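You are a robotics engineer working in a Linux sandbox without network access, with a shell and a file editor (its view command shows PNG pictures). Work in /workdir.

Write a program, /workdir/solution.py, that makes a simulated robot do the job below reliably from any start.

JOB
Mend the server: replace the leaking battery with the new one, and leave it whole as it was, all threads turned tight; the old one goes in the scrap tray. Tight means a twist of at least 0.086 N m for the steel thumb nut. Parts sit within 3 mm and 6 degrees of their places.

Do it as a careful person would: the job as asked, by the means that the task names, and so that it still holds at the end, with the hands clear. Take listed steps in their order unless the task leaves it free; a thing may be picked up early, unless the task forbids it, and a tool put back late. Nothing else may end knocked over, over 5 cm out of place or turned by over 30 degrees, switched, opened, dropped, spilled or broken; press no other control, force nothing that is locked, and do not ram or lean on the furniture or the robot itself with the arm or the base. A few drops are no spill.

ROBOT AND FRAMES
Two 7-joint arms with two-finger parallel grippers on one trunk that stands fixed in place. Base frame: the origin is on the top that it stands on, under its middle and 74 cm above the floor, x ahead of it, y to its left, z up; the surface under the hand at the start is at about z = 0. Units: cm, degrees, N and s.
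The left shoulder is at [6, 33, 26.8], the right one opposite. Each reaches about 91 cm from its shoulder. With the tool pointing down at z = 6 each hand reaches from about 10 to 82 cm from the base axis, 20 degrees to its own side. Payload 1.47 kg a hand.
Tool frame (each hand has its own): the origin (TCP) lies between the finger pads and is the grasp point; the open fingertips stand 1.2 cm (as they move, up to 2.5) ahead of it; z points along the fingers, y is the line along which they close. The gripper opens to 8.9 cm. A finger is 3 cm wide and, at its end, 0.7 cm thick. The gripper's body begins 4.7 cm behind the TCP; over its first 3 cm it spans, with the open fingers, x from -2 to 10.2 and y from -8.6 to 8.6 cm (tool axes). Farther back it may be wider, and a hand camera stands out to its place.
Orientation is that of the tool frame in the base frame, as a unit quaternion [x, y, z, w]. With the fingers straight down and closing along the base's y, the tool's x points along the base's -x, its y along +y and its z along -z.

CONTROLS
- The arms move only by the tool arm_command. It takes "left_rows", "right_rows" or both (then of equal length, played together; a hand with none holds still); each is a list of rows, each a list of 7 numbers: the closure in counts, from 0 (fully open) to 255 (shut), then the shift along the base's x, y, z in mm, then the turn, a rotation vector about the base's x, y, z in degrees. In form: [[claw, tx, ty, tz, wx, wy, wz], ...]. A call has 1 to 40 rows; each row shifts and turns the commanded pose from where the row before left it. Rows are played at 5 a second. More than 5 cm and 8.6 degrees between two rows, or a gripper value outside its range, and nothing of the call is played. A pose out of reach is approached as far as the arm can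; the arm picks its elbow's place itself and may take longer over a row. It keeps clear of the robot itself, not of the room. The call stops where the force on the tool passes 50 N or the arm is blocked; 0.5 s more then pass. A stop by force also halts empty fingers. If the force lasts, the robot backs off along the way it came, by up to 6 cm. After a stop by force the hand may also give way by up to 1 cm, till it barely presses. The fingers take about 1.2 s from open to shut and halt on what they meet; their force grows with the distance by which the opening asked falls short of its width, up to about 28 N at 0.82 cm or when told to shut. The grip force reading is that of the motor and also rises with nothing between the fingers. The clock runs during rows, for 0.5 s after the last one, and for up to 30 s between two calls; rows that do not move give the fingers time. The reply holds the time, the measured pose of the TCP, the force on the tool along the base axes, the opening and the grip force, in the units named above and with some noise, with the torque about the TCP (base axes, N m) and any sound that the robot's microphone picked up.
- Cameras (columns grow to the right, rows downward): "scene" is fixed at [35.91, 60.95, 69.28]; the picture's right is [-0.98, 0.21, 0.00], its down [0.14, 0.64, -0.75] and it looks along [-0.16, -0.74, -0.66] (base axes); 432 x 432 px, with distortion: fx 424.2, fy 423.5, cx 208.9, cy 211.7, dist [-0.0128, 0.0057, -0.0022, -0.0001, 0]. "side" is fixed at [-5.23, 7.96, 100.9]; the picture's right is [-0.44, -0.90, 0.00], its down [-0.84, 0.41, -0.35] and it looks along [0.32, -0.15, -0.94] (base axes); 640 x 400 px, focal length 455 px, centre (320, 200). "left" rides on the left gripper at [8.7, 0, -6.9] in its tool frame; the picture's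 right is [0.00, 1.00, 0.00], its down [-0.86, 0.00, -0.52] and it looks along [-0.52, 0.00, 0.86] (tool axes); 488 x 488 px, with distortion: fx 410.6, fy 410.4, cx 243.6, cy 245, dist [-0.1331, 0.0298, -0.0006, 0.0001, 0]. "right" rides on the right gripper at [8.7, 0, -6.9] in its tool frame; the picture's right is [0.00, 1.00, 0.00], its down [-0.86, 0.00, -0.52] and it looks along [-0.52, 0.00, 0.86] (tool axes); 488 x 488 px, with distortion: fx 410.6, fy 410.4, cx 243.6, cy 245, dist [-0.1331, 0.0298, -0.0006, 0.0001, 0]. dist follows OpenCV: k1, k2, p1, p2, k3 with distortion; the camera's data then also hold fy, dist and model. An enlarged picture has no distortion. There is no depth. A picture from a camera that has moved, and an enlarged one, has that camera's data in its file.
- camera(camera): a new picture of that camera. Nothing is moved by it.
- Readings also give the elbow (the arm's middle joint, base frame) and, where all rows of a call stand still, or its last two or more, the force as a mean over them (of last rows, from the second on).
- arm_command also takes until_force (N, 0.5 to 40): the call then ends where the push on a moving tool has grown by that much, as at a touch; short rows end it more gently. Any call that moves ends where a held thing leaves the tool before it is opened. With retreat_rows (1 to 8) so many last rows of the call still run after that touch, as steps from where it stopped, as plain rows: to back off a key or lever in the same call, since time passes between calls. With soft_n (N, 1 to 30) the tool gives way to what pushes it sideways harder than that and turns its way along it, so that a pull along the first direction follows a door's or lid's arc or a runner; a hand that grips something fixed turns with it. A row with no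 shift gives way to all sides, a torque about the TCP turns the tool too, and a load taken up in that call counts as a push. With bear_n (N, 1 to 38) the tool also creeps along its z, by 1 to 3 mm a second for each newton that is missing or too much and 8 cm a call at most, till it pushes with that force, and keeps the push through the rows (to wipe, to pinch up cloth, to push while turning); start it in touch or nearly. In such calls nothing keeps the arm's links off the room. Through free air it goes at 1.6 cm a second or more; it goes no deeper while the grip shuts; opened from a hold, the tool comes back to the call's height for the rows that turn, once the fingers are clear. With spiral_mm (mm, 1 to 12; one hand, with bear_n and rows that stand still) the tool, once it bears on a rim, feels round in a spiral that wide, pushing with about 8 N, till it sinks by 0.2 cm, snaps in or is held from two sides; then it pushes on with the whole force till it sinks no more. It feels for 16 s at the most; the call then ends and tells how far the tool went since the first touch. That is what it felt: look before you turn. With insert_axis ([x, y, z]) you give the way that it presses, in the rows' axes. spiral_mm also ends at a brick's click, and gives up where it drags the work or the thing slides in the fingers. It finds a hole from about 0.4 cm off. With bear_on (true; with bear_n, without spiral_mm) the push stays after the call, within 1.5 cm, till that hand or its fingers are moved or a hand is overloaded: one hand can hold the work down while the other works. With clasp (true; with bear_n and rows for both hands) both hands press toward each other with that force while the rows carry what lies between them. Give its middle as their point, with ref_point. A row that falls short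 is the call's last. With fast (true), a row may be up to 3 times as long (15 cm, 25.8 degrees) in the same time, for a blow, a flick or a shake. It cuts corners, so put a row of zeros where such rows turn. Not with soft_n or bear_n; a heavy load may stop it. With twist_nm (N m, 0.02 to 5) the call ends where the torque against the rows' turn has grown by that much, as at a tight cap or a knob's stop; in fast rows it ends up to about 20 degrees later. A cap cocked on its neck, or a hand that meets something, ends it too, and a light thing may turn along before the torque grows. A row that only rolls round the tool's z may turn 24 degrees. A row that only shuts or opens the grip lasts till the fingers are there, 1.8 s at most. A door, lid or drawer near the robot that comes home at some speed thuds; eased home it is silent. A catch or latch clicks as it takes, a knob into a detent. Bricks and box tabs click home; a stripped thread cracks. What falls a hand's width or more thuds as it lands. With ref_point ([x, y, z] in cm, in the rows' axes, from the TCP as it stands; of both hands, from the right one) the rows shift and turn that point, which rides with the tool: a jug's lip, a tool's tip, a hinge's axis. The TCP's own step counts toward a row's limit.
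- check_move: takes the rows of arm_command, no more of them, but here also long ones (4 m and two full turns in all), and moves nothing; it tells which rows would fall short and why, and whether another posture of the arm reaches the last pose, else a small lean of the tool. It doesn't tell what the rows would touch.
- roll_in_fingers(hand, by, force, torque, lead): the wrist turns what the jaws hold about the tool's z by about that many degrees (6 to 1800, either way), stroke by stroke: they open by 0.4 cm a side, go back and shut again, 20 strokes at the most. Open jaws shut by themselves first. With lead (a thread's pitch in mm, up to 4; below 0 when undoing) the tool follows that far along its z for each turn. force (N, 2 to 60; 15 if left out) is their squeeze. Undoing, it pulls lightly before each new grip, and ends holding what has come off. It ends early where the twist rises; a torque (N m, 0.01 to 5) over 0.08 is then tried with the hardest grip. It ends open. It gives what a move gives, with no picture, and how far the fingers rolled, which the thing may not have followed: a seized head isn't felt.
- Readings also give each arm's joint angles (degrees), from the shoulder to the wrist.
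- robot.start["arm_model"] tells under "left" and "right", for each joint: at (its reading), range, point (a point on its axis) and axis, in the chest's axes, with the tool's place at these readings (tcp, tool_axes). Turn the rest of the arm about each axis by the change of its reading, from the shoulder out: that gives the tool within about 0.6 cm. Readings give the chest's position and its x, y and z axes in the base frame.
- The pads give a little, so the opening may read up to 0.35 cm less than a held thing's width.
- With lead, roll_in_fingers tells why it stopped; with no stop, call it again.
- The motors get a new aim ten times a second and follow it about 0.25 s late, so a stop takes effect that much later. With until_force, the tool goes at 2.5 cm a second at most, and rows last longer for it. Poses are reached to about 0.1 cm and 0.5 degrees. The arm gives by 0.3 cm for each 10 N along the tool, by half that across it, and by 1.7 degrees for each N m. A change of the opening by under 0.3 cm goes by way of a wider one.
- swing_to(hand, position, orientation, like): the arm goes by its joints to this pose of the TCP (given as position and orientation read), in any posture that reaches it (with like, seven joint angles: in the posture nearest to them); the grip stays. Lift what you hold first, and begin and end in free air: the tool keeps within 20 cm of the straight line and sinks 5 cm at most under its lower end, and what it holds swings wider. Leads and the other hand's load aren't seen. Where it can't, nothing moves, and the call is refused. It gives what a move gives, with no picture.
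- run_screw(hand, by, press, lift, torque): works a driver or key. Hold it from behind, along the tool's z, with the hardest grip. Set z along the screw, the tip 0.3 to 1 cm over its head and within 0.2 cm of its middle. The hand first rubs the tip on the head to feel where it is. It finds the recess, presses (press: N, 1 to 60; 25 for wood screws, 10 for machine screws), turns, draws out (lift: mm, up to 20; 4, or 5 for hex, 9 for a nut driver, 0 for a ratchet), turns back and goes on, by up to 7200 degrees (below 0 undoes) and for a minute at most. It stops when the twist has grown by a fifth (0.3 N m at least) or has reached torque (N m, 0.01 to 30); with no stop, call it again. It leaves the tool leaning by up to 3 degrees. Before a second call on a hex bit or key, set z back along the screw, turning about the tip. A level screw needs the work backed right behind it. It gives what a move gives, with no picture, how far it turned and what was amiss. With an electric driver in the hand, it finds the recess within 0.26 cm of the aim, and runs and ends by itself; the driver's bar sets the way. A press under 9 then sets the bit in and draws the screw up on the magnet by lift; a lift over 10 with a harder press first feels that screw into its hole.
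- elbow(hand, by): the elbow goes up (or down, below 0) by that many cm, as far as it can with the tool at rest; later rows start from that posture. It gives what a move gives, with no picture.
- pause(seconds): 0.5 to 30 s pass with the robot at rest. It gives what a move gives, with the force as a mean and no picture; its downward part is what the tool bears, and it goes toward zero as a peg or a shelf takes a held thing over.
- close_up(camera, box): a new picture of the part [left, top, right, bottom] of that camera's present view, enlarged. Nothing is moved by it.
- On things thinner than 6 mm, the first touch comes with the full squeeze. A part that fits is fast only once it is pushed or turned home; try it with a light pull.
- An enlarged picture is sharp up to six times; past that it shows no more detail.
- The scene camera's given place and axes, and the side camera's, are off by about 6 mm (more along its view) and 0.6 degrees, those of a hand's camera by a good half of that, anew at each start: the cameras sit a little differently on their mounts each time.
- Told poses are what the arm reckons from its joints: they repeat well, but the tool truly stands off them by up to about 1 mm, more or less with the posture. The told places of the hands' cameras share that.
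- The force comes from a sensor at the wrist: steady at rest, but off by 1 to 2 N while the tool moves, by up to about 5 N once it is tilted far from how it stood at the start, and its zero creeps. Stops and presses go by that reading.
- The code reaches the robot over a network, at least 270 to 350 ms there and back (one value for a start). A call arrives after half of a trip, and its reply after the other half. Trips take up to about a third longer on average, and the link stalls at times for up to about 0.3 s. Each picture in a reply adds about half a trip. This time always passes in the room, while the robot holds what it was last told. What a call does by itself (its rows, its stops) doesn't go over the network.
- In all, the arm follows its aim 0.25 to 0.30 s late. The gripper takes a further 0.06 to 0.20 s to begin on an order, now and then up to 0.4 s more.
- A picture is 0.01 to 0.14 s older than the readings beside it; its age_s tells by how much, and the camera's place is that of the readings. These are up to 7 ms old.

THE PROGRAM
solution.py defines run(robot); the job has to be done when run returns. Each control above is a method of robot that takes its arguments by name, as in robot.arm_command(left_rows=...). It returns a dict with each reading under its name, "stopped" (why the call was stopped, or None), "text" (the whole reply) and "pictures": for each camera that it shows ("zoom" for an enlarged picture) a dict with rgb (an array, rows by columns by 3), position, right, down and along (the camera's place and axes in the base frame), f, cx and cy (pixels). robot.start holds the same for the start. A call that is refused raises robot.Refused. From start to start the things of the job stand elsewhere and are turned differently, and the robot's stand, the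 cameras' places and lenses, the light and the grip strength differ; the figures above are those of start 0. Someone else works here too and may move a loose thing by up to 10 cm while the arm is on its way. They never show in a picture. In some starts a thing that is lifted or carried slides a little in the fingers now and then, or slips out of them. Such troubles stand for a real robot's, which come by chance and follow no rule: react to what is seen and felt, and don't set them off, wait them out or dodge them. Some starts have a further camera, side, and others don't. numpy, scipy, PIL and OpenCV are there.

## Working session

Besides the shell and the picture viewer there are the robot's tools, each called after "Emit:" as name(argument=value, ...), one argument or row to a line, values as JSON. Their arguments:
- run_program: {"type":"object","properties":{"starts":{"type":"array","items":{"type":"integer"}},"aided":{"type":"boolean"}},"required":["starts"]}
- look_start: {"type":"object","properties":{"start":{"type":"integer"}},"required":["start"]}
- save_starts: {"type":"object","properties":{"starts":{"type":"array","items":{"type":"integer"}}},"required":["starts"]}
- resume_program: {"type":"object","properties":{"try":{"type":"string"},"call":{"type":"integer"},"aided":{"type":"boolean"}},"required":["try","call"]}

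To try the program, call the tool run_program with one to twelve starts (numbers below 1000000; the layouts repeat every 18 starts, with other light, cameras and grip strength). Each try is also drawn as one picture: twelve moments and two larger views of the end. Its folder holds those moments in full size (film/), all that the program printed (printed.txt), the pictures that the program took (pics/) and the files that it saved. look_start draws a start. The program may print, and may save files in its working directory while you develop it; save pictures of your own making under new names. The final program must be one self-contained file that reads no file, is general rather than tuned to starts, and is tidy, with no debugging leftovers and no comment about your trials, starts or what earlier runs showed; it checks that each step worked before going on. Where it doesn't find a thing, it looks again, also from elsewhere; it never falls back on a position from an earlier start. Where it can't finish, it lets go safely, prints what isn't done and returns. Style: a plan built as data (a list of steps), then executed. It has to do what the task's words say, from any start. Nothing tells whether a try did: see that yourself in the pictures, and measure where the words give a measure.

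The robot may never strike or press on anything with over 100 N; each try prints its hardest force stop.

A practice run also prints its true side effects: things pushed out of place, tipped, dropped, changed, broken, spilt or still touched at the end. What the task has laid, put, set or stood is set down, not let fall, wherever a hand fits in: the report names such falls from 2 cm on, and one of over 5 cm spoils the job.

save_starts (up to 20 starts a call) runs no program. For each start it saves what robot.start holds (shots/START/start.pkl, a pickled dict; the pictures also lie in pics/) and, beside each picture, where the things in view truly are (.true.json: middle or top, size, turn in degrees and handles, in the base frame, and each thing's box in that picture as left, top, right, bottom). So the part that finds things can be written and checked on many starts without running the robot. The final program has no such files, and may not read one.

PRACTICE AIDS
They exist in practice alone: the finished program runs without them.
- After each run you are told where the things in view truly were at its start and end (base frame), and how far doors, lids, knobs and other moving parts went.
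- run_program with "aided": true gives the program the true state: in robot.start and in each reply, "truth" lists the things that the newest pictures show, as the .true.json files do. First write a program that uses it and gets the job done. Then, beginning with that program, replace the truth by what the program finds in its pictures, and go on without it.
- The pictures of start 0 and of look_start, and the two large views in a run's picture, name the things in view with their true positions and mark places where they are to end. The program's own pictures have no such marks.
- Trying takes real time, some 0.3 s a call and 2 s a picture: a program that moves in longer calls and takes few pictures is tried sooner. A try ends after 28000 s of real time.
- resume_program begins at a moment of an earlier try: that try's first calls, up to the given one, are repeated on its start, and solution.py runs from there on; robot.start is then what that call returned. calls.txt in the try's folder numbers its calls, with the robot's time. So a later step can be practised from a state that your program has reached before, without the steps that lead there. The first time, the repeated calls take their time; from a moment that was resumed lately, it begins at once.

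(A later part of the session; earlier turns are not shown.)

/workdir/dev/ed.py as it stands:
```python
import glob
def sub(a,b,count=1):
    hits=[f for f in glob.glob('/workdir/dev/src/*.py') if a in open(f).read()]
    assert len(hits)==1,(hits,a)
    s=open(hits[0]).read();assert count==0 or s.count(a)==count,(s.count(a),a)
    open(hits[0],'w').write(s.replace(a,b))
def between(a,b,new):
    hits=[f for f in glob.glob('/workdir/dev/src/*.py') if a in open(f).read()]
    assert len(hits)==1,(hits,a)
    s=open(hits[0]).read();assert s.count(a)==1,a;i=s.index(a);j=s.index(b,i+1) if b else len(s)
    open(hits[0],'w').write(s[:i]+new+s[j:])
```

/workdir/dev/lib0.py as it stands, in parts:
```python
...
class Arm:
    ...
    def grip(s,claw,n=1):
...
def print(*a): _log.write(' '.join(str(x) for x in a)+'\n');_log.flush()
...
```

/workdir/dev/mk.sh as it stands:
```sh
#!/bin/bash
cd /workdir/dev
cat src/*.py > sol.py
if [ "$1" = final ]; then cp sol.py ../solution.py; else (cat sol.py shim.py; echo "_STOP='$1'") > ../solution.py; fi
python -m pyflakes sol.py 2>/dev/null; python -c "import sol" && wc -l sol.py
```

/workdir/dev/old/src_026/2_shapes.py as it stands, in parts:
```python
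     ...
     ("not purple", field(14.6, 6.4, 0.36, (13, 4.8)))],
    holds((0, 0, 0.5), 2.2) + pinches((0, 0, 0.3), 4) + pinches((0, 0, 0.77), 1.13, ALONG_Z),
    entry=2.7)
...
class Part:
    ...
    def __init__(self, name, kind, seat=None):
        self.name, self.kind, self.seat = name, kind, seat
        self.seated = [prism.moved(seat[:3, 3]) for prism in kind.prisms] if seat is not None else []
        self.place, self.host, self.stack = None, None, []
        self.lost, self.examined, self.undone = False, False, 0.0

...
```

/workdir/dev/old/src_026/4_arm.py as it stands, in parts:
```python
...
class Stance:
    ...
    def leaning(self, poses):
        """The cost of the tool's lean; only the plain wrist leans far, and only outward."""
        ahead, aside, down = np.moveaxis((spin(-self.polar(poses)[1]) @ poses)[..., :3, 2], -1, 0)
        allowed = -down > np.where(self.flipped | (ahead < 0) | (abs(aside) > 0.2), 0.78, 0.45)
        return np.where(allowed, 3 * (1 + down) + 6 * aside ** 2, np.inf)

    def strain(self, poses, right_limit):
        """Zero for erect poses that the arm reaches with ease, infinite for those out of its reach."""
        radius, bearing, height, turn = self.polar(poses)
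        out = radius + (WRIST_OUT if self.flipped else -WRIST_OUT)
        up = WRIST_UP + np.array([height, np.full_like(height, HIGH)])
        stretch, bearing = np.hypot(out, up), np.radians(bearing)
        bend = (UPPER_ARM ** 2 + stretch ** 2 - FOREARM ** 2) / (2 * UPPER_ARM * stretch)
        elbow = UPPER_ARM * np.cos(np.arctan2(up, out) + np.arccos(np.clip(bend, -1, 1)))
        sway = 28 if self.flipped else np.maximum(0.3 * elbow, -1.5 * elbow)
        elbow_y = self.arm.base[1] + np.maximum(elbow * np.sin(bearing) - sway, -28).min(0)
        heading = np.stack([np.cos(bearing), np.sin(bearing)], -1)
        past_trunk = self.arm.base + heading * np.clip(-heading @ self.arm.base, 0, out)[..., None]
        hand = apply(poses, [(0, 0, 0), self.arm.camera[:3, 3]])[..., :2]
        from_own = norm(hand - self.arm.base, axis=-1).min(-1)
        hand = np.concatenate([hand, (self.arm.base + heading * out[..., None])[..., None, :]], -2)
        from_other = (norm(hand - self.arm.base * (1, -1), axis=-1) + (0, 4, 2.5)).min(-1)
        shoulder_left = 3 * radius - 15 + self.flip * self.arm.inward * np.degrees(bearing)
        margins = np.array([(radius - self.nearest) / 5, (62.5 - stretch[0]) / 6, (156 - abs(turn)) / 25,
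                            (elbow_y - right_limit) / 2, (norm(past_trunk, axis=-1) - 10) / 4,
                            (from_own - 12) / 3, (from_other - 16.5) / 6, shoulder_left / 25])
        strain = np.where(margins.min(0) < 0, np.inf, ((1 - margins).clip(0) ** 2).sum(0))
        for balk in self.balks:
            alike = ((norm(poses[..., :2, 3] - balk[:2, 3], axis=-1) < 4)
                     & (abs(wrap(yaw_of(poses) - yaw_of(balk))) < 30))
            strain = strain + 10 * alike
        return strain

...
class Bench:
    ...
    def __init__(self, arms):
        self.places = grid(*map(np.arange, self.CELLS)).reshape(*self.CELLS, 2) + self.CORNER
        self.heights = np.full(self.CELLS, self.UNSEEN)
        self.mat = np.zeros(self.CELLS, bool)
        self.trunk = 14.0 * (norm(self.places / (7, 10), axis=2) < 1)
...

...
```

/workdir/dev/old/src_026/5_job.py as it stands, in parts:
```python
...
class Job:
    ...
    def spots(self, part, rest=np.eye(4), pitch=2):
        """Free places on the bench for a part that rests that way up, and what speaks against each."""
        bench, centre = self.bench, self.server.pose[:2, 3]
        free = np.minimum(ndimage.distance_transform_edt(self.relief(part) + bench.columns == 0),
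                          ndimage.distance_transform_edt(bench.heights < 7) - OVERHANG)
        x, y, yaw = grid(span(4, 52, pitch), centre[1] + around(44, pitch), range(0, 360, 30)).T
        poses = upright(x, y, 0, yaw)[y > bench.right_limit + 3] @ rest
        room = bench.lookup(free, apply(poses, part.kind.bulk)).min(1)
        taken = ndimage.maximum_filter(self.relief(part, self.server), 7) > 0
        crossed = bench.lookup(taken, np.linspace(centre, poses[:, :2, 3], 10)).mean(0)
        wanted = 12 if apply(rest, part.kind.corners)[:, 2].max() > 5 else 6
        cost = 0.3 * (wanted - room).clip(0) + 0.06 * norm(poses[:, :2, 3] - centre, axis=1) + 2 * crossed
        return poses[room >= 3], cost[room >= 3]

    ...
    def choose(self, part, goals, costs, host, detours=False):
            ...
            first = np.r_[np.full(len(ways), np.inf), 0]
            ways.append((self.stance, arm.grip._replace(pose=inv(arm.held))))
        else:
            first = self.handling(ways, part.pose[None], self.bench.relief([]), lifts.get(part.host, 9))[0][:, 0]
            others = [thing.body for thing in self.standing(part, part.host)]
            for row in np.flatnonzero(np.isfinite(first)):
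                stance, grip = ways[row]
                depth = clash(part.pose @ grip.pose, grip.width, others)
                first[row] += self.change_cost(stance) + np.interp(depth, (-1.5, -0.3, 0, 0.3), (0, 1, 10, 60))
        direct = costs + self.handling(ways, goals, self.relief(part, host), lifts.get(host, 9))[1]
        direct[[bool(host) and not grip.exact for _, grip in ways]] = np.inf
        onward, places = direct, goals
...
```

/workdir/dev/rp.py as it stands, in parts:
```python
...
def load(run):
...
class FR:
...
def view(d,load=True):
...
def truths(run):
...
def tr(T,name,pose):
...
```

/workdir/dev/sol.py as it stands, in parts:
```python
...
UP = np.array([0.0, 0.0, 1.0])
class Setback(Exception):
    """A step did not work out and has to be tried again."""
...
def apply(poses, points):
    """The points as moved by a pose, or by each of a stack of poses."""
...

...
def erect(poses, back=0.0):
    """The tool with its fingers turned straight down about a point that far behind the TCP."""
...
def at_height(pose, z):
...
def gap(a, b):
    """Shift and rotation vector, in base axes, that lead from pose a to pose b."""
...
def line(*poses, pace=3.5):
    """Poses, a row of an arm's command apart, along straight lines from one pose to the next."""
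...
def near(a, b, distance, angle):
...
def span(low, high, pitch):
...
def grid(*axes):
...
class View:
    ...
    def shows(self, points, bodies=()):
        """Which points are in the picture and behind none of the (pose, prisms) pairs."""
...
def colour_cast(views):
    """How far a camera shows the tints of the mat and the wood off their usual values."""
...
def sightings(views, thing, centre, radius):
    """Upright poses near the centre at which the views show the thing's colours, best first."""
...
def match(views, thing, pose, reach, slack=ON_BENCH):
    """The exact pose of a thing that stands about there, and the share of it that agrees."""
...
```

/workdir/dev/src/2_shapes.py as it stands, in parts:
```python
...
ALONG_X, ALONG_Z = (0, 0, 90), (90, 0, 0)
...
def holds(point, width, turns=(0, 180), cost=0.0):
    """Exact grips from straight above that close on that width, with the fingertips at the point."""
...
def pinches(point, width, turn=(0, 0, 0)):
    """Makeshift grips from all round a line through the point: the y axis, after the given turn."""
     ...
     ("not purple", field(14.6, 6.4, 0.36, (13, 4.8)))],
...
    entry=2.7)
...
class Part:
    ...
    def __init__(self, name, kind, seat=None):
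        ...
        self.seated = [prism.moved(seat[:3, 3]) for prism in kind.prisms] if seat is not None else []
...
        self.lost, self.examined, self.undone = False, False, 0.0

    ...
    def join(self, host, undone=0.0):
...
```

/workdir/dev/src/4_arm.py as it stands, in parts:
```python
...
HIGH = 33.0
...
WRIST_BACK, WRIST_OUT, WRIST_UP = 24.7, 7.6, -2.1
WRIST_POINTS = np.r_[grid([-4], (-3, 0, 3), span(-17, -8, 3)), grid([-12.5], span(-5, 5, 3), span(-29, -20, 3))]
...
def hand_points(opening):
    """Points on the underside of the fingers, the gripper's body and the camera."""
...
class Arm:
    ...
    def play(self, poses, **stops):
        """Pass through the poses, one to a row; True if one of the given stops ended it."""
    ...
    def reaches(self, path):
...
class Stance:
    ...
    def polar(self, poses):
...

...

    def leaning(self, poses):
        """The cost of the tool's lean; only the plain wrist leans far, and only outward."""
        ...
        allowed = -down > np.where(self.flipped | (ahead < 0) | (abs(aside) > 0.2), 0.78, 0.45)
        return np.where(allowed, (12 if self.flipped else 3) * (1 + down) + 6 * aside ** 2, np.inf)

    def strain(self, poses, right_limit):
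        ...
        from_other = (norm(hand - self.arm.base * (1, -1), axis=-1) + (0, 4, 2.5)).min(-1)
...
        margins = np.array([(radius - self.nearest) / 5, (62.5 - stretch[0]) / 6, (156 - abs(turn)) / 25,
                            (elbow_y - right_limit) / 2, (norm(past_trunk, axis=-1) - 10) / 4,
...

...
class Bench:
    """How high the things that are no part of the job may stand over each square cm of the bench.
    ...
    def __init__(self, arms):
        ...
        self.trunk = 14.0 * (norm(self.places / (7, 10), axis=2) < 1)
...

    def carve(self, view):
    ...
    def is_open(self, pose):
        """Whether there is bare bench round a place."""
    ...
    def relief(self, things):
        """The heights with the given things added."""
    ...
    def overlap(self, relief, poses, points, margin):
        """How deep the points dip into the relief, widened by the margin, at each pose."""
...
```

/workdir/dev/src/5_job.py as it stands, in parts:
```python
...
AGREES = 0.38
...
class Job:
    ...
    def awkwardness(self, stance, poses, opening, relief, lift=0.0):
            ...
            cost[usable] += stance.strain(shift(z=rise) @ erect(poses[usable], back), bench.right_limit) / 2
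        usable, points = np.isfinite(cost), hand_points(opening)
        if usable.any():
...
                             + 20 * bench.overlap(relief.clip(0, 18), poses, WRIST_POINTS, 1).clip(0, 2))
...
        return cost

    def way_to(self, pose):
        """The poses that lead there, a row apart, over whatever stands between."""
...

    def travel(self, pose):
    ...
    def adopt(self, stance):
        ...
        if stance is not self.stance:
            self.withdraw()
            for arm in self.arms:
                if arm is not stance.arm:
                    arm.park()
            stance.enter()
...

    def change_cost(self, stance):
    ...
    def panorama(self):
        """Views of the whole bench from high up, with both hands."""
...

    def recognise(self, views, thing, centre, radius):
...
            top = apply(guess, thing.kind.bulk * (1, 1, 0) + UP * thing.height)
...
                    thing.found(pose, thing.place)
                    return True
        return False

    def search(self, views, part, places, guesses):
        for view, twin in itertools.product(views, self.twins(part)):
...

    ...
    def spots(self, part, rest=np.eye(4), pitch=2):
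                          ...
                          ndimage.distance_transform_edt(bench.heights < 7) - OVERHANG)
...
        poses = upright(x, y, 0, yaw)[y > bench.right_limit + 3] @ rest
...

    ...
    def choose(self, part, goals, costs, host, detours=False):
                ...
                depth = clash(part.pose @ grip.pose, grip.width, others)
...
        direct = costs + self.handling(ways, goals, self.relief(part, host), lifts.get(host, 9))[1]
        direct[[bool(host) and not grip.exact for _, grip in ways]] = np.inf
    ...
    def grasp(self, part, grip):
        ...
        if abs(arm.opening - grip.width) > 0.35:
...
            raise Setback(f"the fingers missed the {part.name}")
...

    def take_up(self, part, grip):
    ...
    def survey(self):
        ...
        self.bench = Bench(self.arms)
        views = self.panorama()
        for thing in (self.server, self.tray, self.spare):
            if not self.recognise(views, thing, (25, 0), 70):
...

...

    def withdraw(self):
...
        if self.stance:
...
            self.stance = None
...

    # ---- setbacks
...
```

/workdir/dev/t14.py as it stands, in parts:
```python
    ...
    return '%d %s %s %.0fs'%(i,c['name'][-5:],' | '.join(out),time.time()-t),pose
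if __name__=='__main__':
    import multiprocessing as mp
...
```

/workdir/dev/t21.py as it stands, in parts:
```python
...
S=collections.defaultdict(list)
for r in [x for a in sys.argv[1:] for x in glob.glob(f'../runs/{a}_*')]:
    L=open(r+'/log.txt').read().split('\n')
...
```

```bash
cd /workdir/dev; diff -rq src old/src_026; python - <<'E'
from ed import *
between('    def recognise(self','    def search(self','''    def recognise(self, views, thing, centre, radius):
        """Find a thing on which at least two of the views agree, and note its place."""
        for guess in [guess for guess in sightings(views, thing, centre, radius) if self.bench.is_open(guess)][:4]:
            top = apply(guess, thing.kind.bulk * (1, 1, 0) + UP * thing.height)
            showing = sorted((view for view in views if view.shows(top).mean() > 0.6),
                             key=lambda view: norm(gap(view.pose, guess)[:3]) / view.shows(top).mean() ** 2)
            found = sorted((match([view], thing, guess, 1.2) for view in showing[:4]), key=lambda pair: -pair[1])
            for (pose, _), (other, share) in itertools.combinations(found, 2):
                if share > AGREES and near(pose, other, 2.5, 5):
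                    thing.found(pose, thing.place)
                    return True
        return False

''')
sub('''        views = self.panorama()
        for thing in (self.server''','''        self.withdraw()
        self.bench = Bench(self.arms)
        views = self.panorama()
        for thing in (self.server''')
sub('''    holds((0, 0, 0.5), 2.2) + pinches((0, 0, 0.3), 4) + pinches((0, 0, 0.77), 1.13, ALONG_Z),''',
'''    holds((0, 0, 0.5), 2.2) + pinches((0, 0, 1.25), 2.2) + pinches((0, 0, 0.77), 1.13, ALONG_Z)
    + [grip for grip in pinches((0, 0, 0.3), 4) if grip.pose[2, 2] > -0.6],''')
sub("self.place, self.host, self.stack = None, None, []","self.place, self.host, self.stack, self.missed_widths = None, None, [], []")
sub('''                first[row] += self.change_cost(stance) + np.interp(depth, (-1.5, -0.3, 0, 0.3), (0, 1, 10, 60))
''','''                first[row] += (self.change_cost(stance) + np.interp(depth, (-1.5, -0.3, 0, 0.3), (0, 1, 10, 60))
                               + 4 * part.missed_widths.count(grip.width) ** 3)
''')
sub('''            raise Setback(f"the fingers missed the {part.name}")
''','''            part.missed_widths.append(grip.width)
            raise Setback(f"the fingers missed the {part.name}")
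        part.missed_widths = []
''')
between('        usable, points = np.isfinite(cost), hand_points(opening)','    def way_to(','''        usable, points = np.isfinite(cost), hand_points(opening)
        if usable.any():
            poses = poses[usable]
            from_column = norm(apply(poses, points)[..., :2] - stance.arm.base, axis=-1).min(-1)
            cost[usable] += (np.interp(from_column, (7, 7.7, 9.5), (40, 1, 0))
                             + 20 * bench.overlap(relief, poses, points, 0).clip(0, 2)
                             + bench.overlap(relief, poses, points, 2).clip(0, 1)
                             + 20 * bench.overlap(relief.clip(0, 18), poses, WRIST_POINTS, 1).clip(0, 2))
            if stance.flipped:
                cost[usable] += bench.overlap(relief, stance.forearm(poses), np.zeros((1, 3)), 7).clip(0, 2)
        return cost

''')
sub('''    def leaning(self, poses):''','''    def forearm(self, poses):
        """The lowest and outermost place of the forearm, where the wrist is flipped."""
        radius, bearing, height, turn = self.polar(erect(poses, WRIST_BACK))
        return self.pose(radius + 12, bearing, height + 17, turn)

    def leaning(self, poses):''')
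sub("3 * (1 + down) + 6 * aside ** 2","(12 if self.flipped else 3) * (1 + down) + 6 * aside ** 2")
sub('''        shoulder_left = 3 * radius - 15 + self.flip * self.arm.inward * np.degrees(bearing)
''','''        inward = self.arm.inward * np.degrees(bearing)
        shoulder_left = 3 * radius + (self.flip * inward - 15 if self.flipped else inward + 8)
''')
sub("grid(span(4, 52, pitch)","grid(span(8, 52, pitch)")
sub("self.columns = 40.0 * sum(norm(self.places - arm.base, axis=2) < 7.7 for arm in arms)","self.columns = sum(norm(self.places - arm.base, axis=2) < 7.7 for arm in arms)")
sub('''            self.withdraw()
            self.stance = None
''','''            self.withdraw()
''')
sub('''    def withdraw(self):
        if self.stance:
            self.travel(self.stance.gate)
''','''    def withdraw(self):
        """Leave the stance by its gate, or where the arm cannot get there, straight up."""
        if self.stance:
            arm, path = self.arm, self.way_to(self.stance.gate)
            self.stance = None
            arm.play(path if arm.reaches(path) else line(arm.aim, at_height(arm.aim, HIGH)))
''')
E
./mk.sh ""; cat > t24.py <<'E'
from rp import *
import glob,multiprocessing as mp
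def one(r):
    r=r.split('/')[-1];D=load(r);T=truths(r);J=Job(FR);J.stance=J.stances[0]
    ds=[d for d in D.values() if d['parts']['server'][0] is None][:20];vs=[view(d) for d in ds]
    for side in('left','right'):
        own=[v for v,d in zip(vs,ds) if d['side']==side]
        if not own: return r+' none'
        c=colour_cast(own[:5])
        for v in own: v.cast=c
    for v in vs: J.bench.carve(v)
    allT=[t for d in ds for t in T.get(d['n'],[])];o=[]
    for th in (J.server,J.tray,J.spare):
        sh=[];m=sol.match
        def mm(*a,**k): x=m(*a,**k);sh.append(round(float(x[1]),2));return x
        sol.match=mm;ok=J.recognise(vs,th,(25,0),70);sol.match=m
        t=ok and tr(allT,th.name,th.pose);o.append('%s %s'%('%.1f'%norm(th.pose[:2,3]-t[1][:2]) if t else ok,sh))
    return r+' '+' | '.join(o)
if __name__=='__main__':
    cv2.setNumThreads(0);seen={}
    for r in sorted(x for a in sys.argv[1:] for x in glob.glob(f'../runs/{a}_*')): seen[r.split('_')[-1]]=r
    with mp.Pool(2) as p:
        for s in p.imap(one,list(seen.values())): print(s.replace(', ',' ').replace('0.','.'))
E
export OMP_NUM_THREADS=1 OPENBLAS_NUM_THREADS=1; python t24.py 020 021 023 026
```

```text
1963 sol.py
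023_start10 .3 [.79 .74 .69 .75] | .3 [.56 .73 .7 .63] | .4 [.69 .61 .86 .63]
023_start18 .4 [.73 .81 .77 .79] | .4 [.73 .75 .65 .74] | .4 [.64 .66 .83 .7]
026_start19 .5 [.74 .74 .74 .69] | .5 [.75 .71 .6 .68] | .5 [.5 .62 .53 .64]
026_start20 .6 [.7 .79 .71 .52] | .2 [.65 .72 .74 .56] | .4 [.91 .71 .8 .73]
023_start21 .6 [.78 .8 .77 .73] | .2 [.43 .63 .53 .61] | .6 [.8 .68 .7 .89]
026_start22 .4 [.72 .75 .78 .77] | True [.78 .61 .75] | .0 [.69 .65 .58 .56]
026_start23 .3 [.74 .74 .77] | .2 [.76 .74 .76 .79] | .3 [.73 .74 .65 .62]
026_start30 .7 [.72 .73 .8] | .9 [.59 .58 .51 .7] | .4 [.77 .63 .63 .44]
026_start33 .7 [.6 .62 .57 .57] | True [.58 .66] | 1.2 [.52 .5 .56 .6]
023_start35 .2 [.84 .81 .82 .8] | .1 [.65 .63 .76 .75] | .2 [.87 .87 .87 .86]
026_start47 .3 [.73 .73 .78 .76] | .4 [.64 .7 .77 .76] | .7 [.7 .57 .72]
026_start7 .2 [.58 .54 .65 .7] | .3 [.68 .52 .7 .57] | .2 [.73 .62 .62 .73]
021_start36 .1 [.67 .72 .7 .79] | .3 [.75 .63 .68 .7] | .4 [.81 .8 .76 .86]
021_start37 .5 [.71 .74 .77 .72] | .5 [.75 .74 .63 .59] | .6 [.63 .68 .73 .84]
021_start38 .7 [.15 .61 .6 .72 .72] | .5 [.62 .54 .61 .64] | .8 [.9 .8 .72 .87]
021_start39 .5 [.75 .76 .73 .77] | .1 [.56 .44 .45 .64] | .4 [.66 .53 .65 .8]
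021_start40 .6 [.8 .78 .85 .8] | True [.82 .78 .85] | .8 [.72 .72 .78 .84]
021_start42 .4 [.82 .8 .8 .79] | .4 [.76 .79 .64 .69] | .5 [.69 .78 .7 .71]
021_start43 .5 [.63 .63 .67 .58] | 1.3 [.72 .77 .68 .85] | .4 [.87 .74 .74 .87]
021_start44 .6 [.72 .72 .83 .74] | .6 [.69 .78 .76 .78] | .5 [.7 .74 .86 .79]
021_start45 .2 [.79 .81 .8 .82] | .2 [.59 .68 .56 .69] | .3 [.73 .78 .74 .77]
021_start46 .3 [.63 .64 .71 .55] | False [.56 .38] | .3 [.87 .68 .58 .8]
021_start49 .2 [.79 .78 .76 .79] | .7 [.52 .54 .59 .57] | .6 [.82 .67 .85 .63]
021_start52 .3 [.45 .73 .51 .63] | .3 [.78 .68 .61 .64] | .3 [.87 .89 .43 .83]
026_start24 .3 [.73 .72 .75 .75] | .2 [.76 .8 .71 .66] | .4 [.54 .74 .54 .57]
026_start26 .2 [.56 .61 .65 .63] | .3 [.63 .77 .64 .51] | .2 [.81 .77 .9 .9]
026_start27 .1 [.78 .75 .78 .76] | .1 [.65 .63 .54 .73] | .1 [.72 .69 .77 .74]
026_start31 .3 [.74 .62 .7 .47] | .2 [.65 .74 .6 .74] | .2 [.45 .69 .44 .84]
```

```bash
cd /workdir/dev; ls; wc -l src/*; cat mk.sh; ls ../runs | tail -20
```

```text
cal14.pkl
drop1.py
drop2.py
drops.pkl
ed.py
holds.pkl
kin.py
lg.sh
lib0.py
loc.pkl
mk.sh
mont.py
old
probe1.py
rp.py
sh.sh
shim.py
sol.py
src
t1.py
t10.py
t11.py
t12.py
t13.py
t14.py
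t15.py
t16.py
t17.py
t18.py
t19.py
t2.py
t20.py
t21.py
t22.py
t23.py
t24.py
t3.py
t4.py
t5.py
t6.py
t7.py
t8.py
t9.py
tz.py
util.py
v0.py
vw.py
   24 src/0_head.py
  108 src/1_geom.py
  338 src/2_shapes.py
  269 src/3_see.py
  123 src/3b_locate.py
  327 src/4_arm.py
  774 src/5_job.py
 1963 total
#!/bin/bash
cd /workdir/dev
cat src/*.py > sol.py
if [ "$1" = final ]; then cp sol.py ../solution.py; else (cat sol.py shim.py; echo "_STOP='$1'") > ../solution.py; fi
python -m pyflakes sol.py 2>/dev/null; python -c "import sol" && wc -l sol.py
025_start24
025_start26
025_start27
025_start30
025_start31
025_start33
025_start47
025_start7
026_start19
026_start20
026_start22
026_start23
026_start24
026_start26
026_start27
026_start30
026_start31
026_start33
026_start47
026_start7
```

```bash
cd /workdir/dev; cat src/5_job.py | head -420
```

```text
# ---------------------------------------------------------------------------- the job

AGREES = 0.38
LOOKOUTS = [(EASY_REACH, 45, -1), (36, 5, 1)]
GENTLE_PACE = 0.15
SEATED = 0.25
TIGHT = 0.14
SWEEP_STEP = 10.0
BEARING_DOWN = 0.18
DETOUR = 5.0
BLOCKED = 45.0
OVERHANG = 2.5
NUT_ROOM = 0.9
NUT_OPENING = NUT_WIDTH + NUT_ROOM

PARTS = [
    ("server", BASE, None),
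    ("scrap tray", TRAY, None),
    ("new battery", NEW_BATTERY, shift(z=1)),
    ("leaking battery", OLD_BATTERY, shift(z=1)),
    ("battery clamp", CLAMP, shift(z=1)),
    ("main board", MAIN_BOARD, shift(z=3.8)),
    ("drive board", DRIVE_BOARD, shift(z=6)),
    ("cover", COVER, shift(z=1)),
    ("left nut", NUT, shift(-ROD_X, 0, 7.8)),
    ("right nut", NUT, shift(ROD_X, 0, 7.8)),
]

Choice = namedtuple("Choice", "cost stance grip goal final")


class Job:
    def __init__(self, robot):
        self.robot = robot
        self.arms = [Arm(robot, side) for side in ("right", "left")]
        self.stances = [Stance(arm, flip) for flip in (0, 1, -1) for arm in self.arms]
        self.stance, self.view = None, None
        self.bench = Bench(self.arms)
        self.parts = {name: Part(name, kind, seat) for name, kind, seat in PARTS}
        self.server, self.tray, self.spare, *built_in = self.parts.values()
        for part in built_in:
            part.join(self.server)

    @property
    def arm(self):
        return self.stance.arm if self.stance else self.arms[0]

    # ---- getting about

    def standing(self, *but):
        return [part for part in self.parts.values() if part.place is not None and not part.host
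                and part is not self.arm.load and part not in but]

    def relief(self, *but):
        return self.bench.relief(self.standing(*but))

    def rise(self, poses, margin=1):
        """How far the hand and its load must rise from the poses to be clear of everything."""
        points = hand_points(self.arm.opening)
        if self.arm.load:
            points = np.r_[points, apply(self.arm.held, self.arm.load.kind.bulk)]
        return self.bench.overlap(self.relief(), poses, points, margin) + 1.5

    def hover(self, pose, least=0.0):
        """The lowest pose over the given one that is clear of everything."""
        return shift(z=max(min(self.rise(pose), HIGH - pose[2, 3]), least)) @ pose

    def awkwardness(self, stance, poses, opening, relief, lift=0.0):
        """The cost of working at these poses: strain on the arm, and things in the hand's way."""
        bench, cost = self.bench, np.array(stance.leaning(poses))
        for rise, back in ((lift, 0), (0, WRIST_BACK)):
            usable = np.isfinite(cost)
            cost[usable] += stance.strain(shift(z=rise) @ erect(poses[usable], back), bench.right_limit) / 2
        usable, points = np.isfinite(cost), hand_points(opening)
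        if usable.any():
            poses = poses[usable]
            from_column = norm(apply(poses, points)[..., :2] - stance.arm.base, axis=-1).min(-1)
            cost[usable] += (np.interp(from_column, (7, 7.7, 9.5), (40, 1, 0))
                             + 20 * bench.overlap(relief, poses, points, 0).clip(0, 2)
                             + bench.overlap(relief, poses, points, 2).clip(0, 1)
                             + 20 * bench.overlap(relief.clip(0, 18), poses, WRIST_POINTS, 1).clip(0, 2))
            if stance.flipped:
                cost[usable] += bench.overlap(relief, stance.forearm(poses), np.zeros((1, 3)), 7).clip(0, 2)
        return cost

    def way_to(self, pose):
        """The poses that lead there, a row apart, over whatever stands between."""
        arm = self.arm
        route = self.stance.route(arm.aim, pose)
        needed = np.minimum(self.rise(route), HIGH)
        if arm.load:
            needed = ndimage.maximum_filter1d(needed, 3)
            needed[[0, -1]] = np.maximum(needed[[0, -1]], (arm.aim[2, 3], pose[2, 3]))
            steps = np.arange(len(route))
            route[:, 2, 3] = (needed - 2.5 * abs(steps - steps[:, None])).max(1)
        else:
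            route[:, 2, 3] = np.maximum(np.linspace(arm.aim[2, 3], pose[2, 3], len(route)), needed.max())
        return line(arm.aim, *route, pose)

    def travel(self, pose):
        path = self.way_to(pose)
        self.require(path)
        self.arm.play(path)

    def require(self, path):
        if not self.arm.reaches(path):
            self.stance.balks.append(path[-1])
            raise Setback(f"the {self.arm.side} arm cannot reach there")

    def adopt(self, stance):
        """Work on in that stance; while the arms change over, there is none."""
        if stance is not self.stance:
            self.withdraw()
            for arm in self.arms:
                if arm is not stance.arm:
                    arm.park()
            stance.enter()
            self.stance = stance

    def change_cost(self, stance):
        return (0.8 * (stance is not self.stance) + 0.5 * (not stance.arm.calibrated)
                + 2.5 * stance.flipped + stance.setbacks ** 2 / 2)

    # ---- looking

    def view_from(self, pose):
        arm = self.arm
        if not arm.load:
            arm.set_fingers(WIDE_OPEN)
        self.travel(pose)
        self.view = arm.picture()
        if arm.load:
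            for prism in arm.load.prisms:
                self.view.mask(apply(arm.tool @ arm.held, prism.corners), 6)
        if arm.cast is not None:
            self.bench.carve(self.view)
        return self.view

    def panorama(self):
        """Views of the whole bench from high up, with both hands."""
        views = []
        for stance, (radius, bearing, way) in itertools.product(self.stances[:2], LOOKOUTS):
            self.adopt(stance)
            arm = self.arm
            poses = stance.pose(radius, bearing * arm.inward, HIGH, way * arm.inward * around(110, 55))
            fan = [self.view_from(pose) for pose in poses[np.isfinite(stance.strain(poses, self.bench.right_limit))]]
            if arm.cast is None:
                arm.cast = colour_cast(fan)
                for view in fan:
                    view.cast = arm.cast
                    self.bench.carve(view)
            views += fan
        return views

    def ring(self, stance, thing, height, ahead):
        """The poses round a thing, facing it from above, that a stance can take, in their order."""
        poses = hanging(*thing.middle[:2], height, np.arange(0, 360, 15)) @ shift(x=ahead)
        bearing, outs = stance.polar(thing.pose)[1], around(8, 4)
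        poses = np.array([spin(bearing) @ shift(x=out) @ spin(-bearing) @ poses for out in outs])
        cost = self.awkwardness(stance, poses, WIDE_OPEN, self.relief()) + 3 * (self.rise(poses, 2) > 0)
        best = (cost + np.abs(outs)[:, None] / 10).argmin(0), range(poses.shape[1])
        poses = poses[best][cost[best] < 3]
        return sorted(poses, key=lambda pose: stance.polar(pose)[3])

    def views_from(self, poses, count):
        """Views from so many of the poses, spread evenly, as far as the arm gets to them."""
        views, untried = [], list(range(len(poses)))
        for wanted in np.linspace(0, len(poses) - 1, count):
            for index in sorted(untried, key=lambda index: abs(index - wanted))[:4]:
                untried.remove(index)
                if self.arm.reaches(self.way_to(poses[index])):
                    views.append(self.view_from(poses[index]))
                    break
        return views

    def views_round(self, thing, height, way=1):
        """Views from round a thing's place, in the stance that has most room there."""
        self.adopt(max([self.stance] if self.arm.load else self.stances, key=lambda stance:
                       min(len(self.ring(stance, thing, height, 7)), 8) - self.change_cost(stance)))
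        if thing.seat is not None:
            self.calibrate(thing)
        return self.views_from(self.ring(self.stance, thing, height, 7)[::way], 4)

    def twins(self, thing):
        return [part for part in self.parts.values() if part.kind is thing.kind and part is not thing]

    def recognise(self, views, thing, centre, radius):
        """Find a thing on which at least two of the views agree, and note its place."""
        for guess in [guess for guess in sightings(views, thing, centre, radius) if self.bench.is_open(guess)][:4]:
            top = apply(guess, thing.kind.bulk * (1, 1, 0) + UP * thing.height)
            showing = sorted((view for view in views if view.shows(top).mean() > 0.6),
                             key=lambda view: norm(gap(view.pose, guess)[:3]) / view.shows(top).mean() ** 2)
            found = sorted((match([view], thing, guess, 1.2) for view in showing[:4]), key=lambda pair: -pair[1])
            for (pose, _), (other, share) in itertools.combinations(found, 2):
                if share > AGREES and near(pose, other, 2.5, 5):
                    thing.found(pose, thing.place)
                    return True
        return False

    def search(self, views, part, places, guesses):
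        for view, twin in itertools.product(views, self.twins(part)):
            view.mask(twin.corners, 2)
        return Search(views, part.kind, [thing.body for thing in self.standing(part)]).run(places, guesses)

    def locate(self, views, part, centre, radius):
        """Like recognise, for a part that may have fallen; what the views suggest is seen from close by."""
        before, undone = part.place, THREAD_LENGTH * part.kind.round
        seat = self.server.pose @ part.seat @ shift(z=undone)
        places = self.bench.places[ndimage.minimum_filter(self.bench.heights, 3) < 3]
        left = places[norm(places - centre, axis=1) < radius]
        guesses = [seat, *(match(views, part, guess, 1.2)[0] for guess in sightings(views, part, centre, radius)[:3])]
        for _ in range(3):
            part.place, _ = self.search(views, part, left, guesses)
            close = self.views_round(part, part.corners[:, 2].max() + 11, -1)
            nearby = places[norm(places - part.middle[:2], axis=1) < 4]
            if len(close) > 1 and len(nearby):
                pose, share = self.search(close, part, nearby, [part.place])
                if share > 0.5:
                    part.found(part.kind.grounded(pose), before)
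                    if pose[2, 2] > 0.98 and near(part.pose, seat, 0.35, 180 if part.kind.round else 5):
                        part.join(self.server, undone)
                    return True
            left, guesses = left[norm(left - part.middle[:2], axis=1) > 3], []
        part.place = before
        return False

    def find(self, thing):
        """Look for a thing round where it was, and failing that, all over the bench."""
        seek, centre = self.recognise if thing.seat is None else self.locate, thing.middle[:2]
        views = self.views_round(thing, 27)
        if views and seek(views, thing, centre, 17):
            return
        if self.arm.load:
            self.lay_aside(self.arm.load)
        if not seek(self.panorama(), thing, centre, 45):
            raise Setback(f"the {thing.name} is nowhere to be seen")

    def vantage(self, thing, pose):
        """A pose near the given one from which the camera sees the thing past fingers and load."""
        arm = self.arm
        opening = arm.opening if arm.load else WIDE_OPEN
        offsets = grid((0, -3, -6, -9, 3, 6), (0, -4, 4, -8, 8, -12, 12), (0, -3, -7))
        poses = self.hover(erect(pose), 2) @ upright(*offsets.T, 0)
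        sight = View(self.robot.start["pictures"][arm.side], arm.mount)
        sight.told = arm.camera
        for corners in finger_corners(opening):
            sight.mask(corners, 6)
        for prism in arm.load.prisms if arm.load else ():
            sight.mask(apply(arm.held, prism.corners), 6)
        points = apply(thing.pose, np.concatenate([prism.edges[::7, :3] for prism in thing.prisms]))
        clear = cv2.blur(sight.clear, (41, 41), borderType=cv2.BORDER_CONSTANT)
        shown = sample(clear, sight.project(apply(inv(poses), points))).mean(1)
        cost = (0.1 * self.awkwardness(self.stance, poses, opening, self.relief()) - shown
                + 0.1 * self.rise(poses).clip(0) + 0.012 * norm(offsets, axis=1))
        return self.hover(poses[cost.argmin()])

    def inspect(self, thing, pose):
        """Measure where exactly a thing stands, from near the pose at which it is to be worked on."""
        views = [self.view_from(self.vantage(thing, pose))]
        found, share = match(views, thing, thing.pose, 0.8 if thing.examined else 1.6)
        if share < AGREES or likeness(views, thing, found) < 0.25:
            thing.lost = True
            raise Setback(f"the {thing.name} is not where it was")
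        thing.place = found
        settle_facing(views, thing)

    def calibrate(self, thing):
        """Learn how the camera truly sits on the hand, from views all round a thing that stands."""
        arm, wanted = self.arm, thing
        if arm.calibrated:
            return
        if not thing.stands:
            thing = max(self.standing(wanted), key=lambda other: other.stands * (
                min(len(self.ring(self.stance, other, other.height + 4, -1)), 14) - 4 * other.kind.round
                + min(norm(other.middle - wanted.middle), 16)))
        views = (self.views_from(self.ring(self.stance, thing, thing.height + 13, 7), 3)
                 + self.views_from(self.ring(self.stance, thing, thing.height + 4, -1)[::-1], 4))
        if len(views) < 4:
            raise Setback(f"the {arm.side} hand has no room round the {thing.name}")
        alone = [match([view], thing, thing.pose, 1.5, LEVEL) for view in views]
        views = [view for view, (_, share) in zip(views, alone) if share > 0.3]
        poses = [pose for pose, share in alone if share > 0.3]
        if len(views) >= 4:
            rows = np.concatenate([np.c_[np.eye(3, 2), -view.told[:3, :3]] for view in views])
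            solved = np.linalg.lstsq(rows, np.ravel([pose[:3, 3] for pose in poses]), rcond=0.05)[0]
            for view in views:
                view.mount = shift(*solved[2:])
            pose = upright(*solved[:2], 0, yaw_of(poses[-1]))
            pose, share = fit(views, thing.prisms, pose, (1, 1, 0.001, 0.1, 0.1, 5, *MOUNT_SLACK),
                              reaches=(9, 7, 5, 4, 3, 2, 2))
            if share > AGREES:
                thing.place = pose
                settle_facing(views, thing)
                arm.mount, arm.calibrated = views[0].mount, True
                return
        thing.lost = True
        raise Setback(f"the views of the {thing.name} do not agree")

    def measure_hold(self):
        """See whether the load has sunk or tipped between the fingers since it was taken up."""
        arm, kind = self.arm, self.arm.load.kind
        view, pinch = arm.picture(), shift(z=fingertip(arm.opening) - 0.5) @ twist([0, 0, 0, *ALONG_Z])
        tip = 0 if kind.round else 14 / kind.size[0]
        best = np.zeros(4)
        for slides in (grid([0], span(-0.3, 1.2, 0.05), [0], np.unique(around(12, 1) * tip)),
                       grid(around(0.24, 0.04), around(0.24, 0.04), [0], np.unique(around(1.5, 0.5) * tip))):
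            slides = best + slides
            mismatch = arm.imprint.mismatch(view, arm.tool @ pinch @ upright(*slides.T) @ inv(pinch) @ arm.held)
            best = slides[(mismatch + np.abs(slides) @ (0.3, 0.1, 0, 0.004)).argmin()]
        arm.held = pinch @ upright(*best) @ inv(pinch) @ arm.held

    # ---- choosing

    def crowded(self, part):
        """Whether another thing of the job is close to the part."""
        round_it = self.bench.under(part, 2.5)
        return any((round_it & self.bench.under(other, 0)).any() for other in self.standing(part))

    def spots(self, part, rest=np.eye(4), pitch=2):
        """Free places on the bench for a part that rests that way up, and what speaks against each."""
        bench, centre = self.bench, self.server.pose[:2, 3]
        free = np.minimum(ndimage.distance_transform_edt(self.relief(part) + bench.columns == 0),
                          ndimage.distance_transform_edt(bench.heights < 7) - OVERHANG)
        x, y, yaw = grid(span(8, 52, pitch), centre[1] + around(44, pitch), range(0, 360, 30)).T
        poses = upright(x, y, 0, yaw)[y > bench.right_limit + 3] @ rest
        room = bench.lookup(free, apply(poses, part.kind.bulk)).min(1)
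        taken = ndimage.maximum_filter(self.relief(part, self.server), 7) > 0
        crossed = bench.lookup(taken, np.linspace(centre, poses[:, :2, 3], 10)).mean(0)
        wanted = 12 if apply(rest, part.kind.corners)[:, 2].max() > 5 else 6
        cost = 0.3 * (wanted - room).clip(0) + 0.06 * norm(poses[:, :2, 3] - centre, axis=1) + 2 * crossed
        return poses[room >= 3], cost[room >= 3]

    def handling(self, ways, poses, relief, lift=9.0):
        """The costs of taking a part from each pose and of putting it there, each (stance, grip) way.

        Where the fingers would meet the bench first, the hand stays a little higher.
        """
        taking, putting = np.full((2, len(ways), len(poses)), np.inf, np.float32)
        for row, (stance, grip) in enumerate(ways if len(poses) else ()):
            tool = poses[0] @ grip.pose
            rise = shortfall(tool, grip.width)
            if tool[2, 2] < -0.4 and rise < 1.4:
                putting[row] = 3 * rise + self.awkwardness(stance, shift(z=rise) @ poses @ grip.pose,
                                                           grip.width + FINGER_ROOM, relief, lift)
                taking[row] = putting[row] + (grip.cost if rise < 0.35 else np.inf)
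        return taking, putting

    def choose(self, part, goals, costs, host, detours=False):
        """The first move on the least awkward way of a part to one of the goals.

        With detours, any grip may serve, and the part may be set down on the way, any way up.
        """
        arm, kind = self.arm, part.kind
        ways = list(itertools.product(self.stances, kind.grips if detours else kind.holds))
        lifts = {self.server: max(kind.entry + 2, 5)}
        if arm.load is part:
            first = np.r_[np.full(len(ways), np.inf), 0]
            ways.append((self.stance, arm.grip._replace(pose=inv(arm.held))))
        else:
            first = self.handling(ways, part.pose[None], self.bench.relief([]), lifts.get(part.host, 9))[0][:, 0]
            others = [thing.body for thing in self.standing(part, part.host)]
            for row in np.flatnonzero(np.isfinite(first)):
                stance, grip = ways[row]
                depth = clash(part.pose @ grip.pose, grip.width, others)
                first[row] += (self.change_cost(stance) + np.interp(depth, (-1.5, -0.3, 0, 0.3), (0, 1, 10, 60))
                               + 4 * part.missed_widths.count(grip.width) ** 3)
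        direct = costs + self.handling(ways, goals, self.relief(part, host), lifts.get(host, 9))[1]
        direct[[bool(host) and not grip.exact for _, grip in ways]] = np.inf
        onward, places = direct, goals
        if detours:
            relays = [self.spots(part, rest, 4) for rest in kind.rests]
            taking, putting = np.dstack([self.handling(ways, spots, self.relief(part)) for spots, _ in relays])
            spots, spot_costs = map(np.concatenate, zip(*relays))
            places = np.r_[goals, spots]
            for _ in range(3):
                rest_of_way = (taking + onward.min(1, keepdims=True, initial=np.inf)).min(0)
                onward = np.c_[direct, putting + spot_costs + DETOUR + rest_of_way]
        total = first[:, None] + onward
        if host and not (arm.load is part or part.square):
            total[:, :len(goals)] = np.inf
        if not np.isfinite(total).any():
            return Choice(np.inf, None, None, None, False)
        row, column = np.unravel_index(total.argmin(), total.shape)
        return Choice(total.min(), *ways[row], places[column], column < len(goals))

    def fetch(self, part, goals, costs, host=None):
        """Take a part up so that it can be put at one of the goals, and tell which."""
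        for _ in range(8):
            choice = self.choose(part, goals, costs, host)
            if choice.cost > 2 * DETOUR:
                few = slice(None, None, 5 if len(goals) > 500 else 1)
                choice = min(choice, self.choose(part, goals[few], costs[few], host, detours=True),
                             key=lambda choice: choice.cost)
            crowding = [other for other in self.standing(self.server, self.tray)
                        if other.stands and self.crowded(other)]
            if choice.cost > BLOCKED and crowding and not (self.arm.load or part.square):
                self.lay_aside(crowding[0])
                continue
            if not choice.stance:
                break
            if self.arm.load is part or self.pick(part, choice):
                if choice.final:
                    return choice.goal
                self.set_down(part, choice.goal)
        raise Setback(f"no arm can bring the {part.name} to its place")

    # ---- handling

    def grasp(self, part, grip):
        arm, pose = self.arm, part.pose @ grip.pose
        pose = shift(z=shortfall(pose, grip.width)) @ pose
        start = pose @ shift(z=apply(inv(pose), part.corners)[:, 2].min() - 3)
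        arm.fingers(grip.width + FINGER_ROOM)
        self.travel(self.hover(start))
        self.require(line(arm.aim, start, pose))
        if part.square:
            arm.settle(start)
        if arm.go(start, pose, pace=0.4, until_force=2 * TOUCH):
            self.stance.balks.append(pose)
            raise Setback(f"the hand met something on its way to the {part.name}")
```

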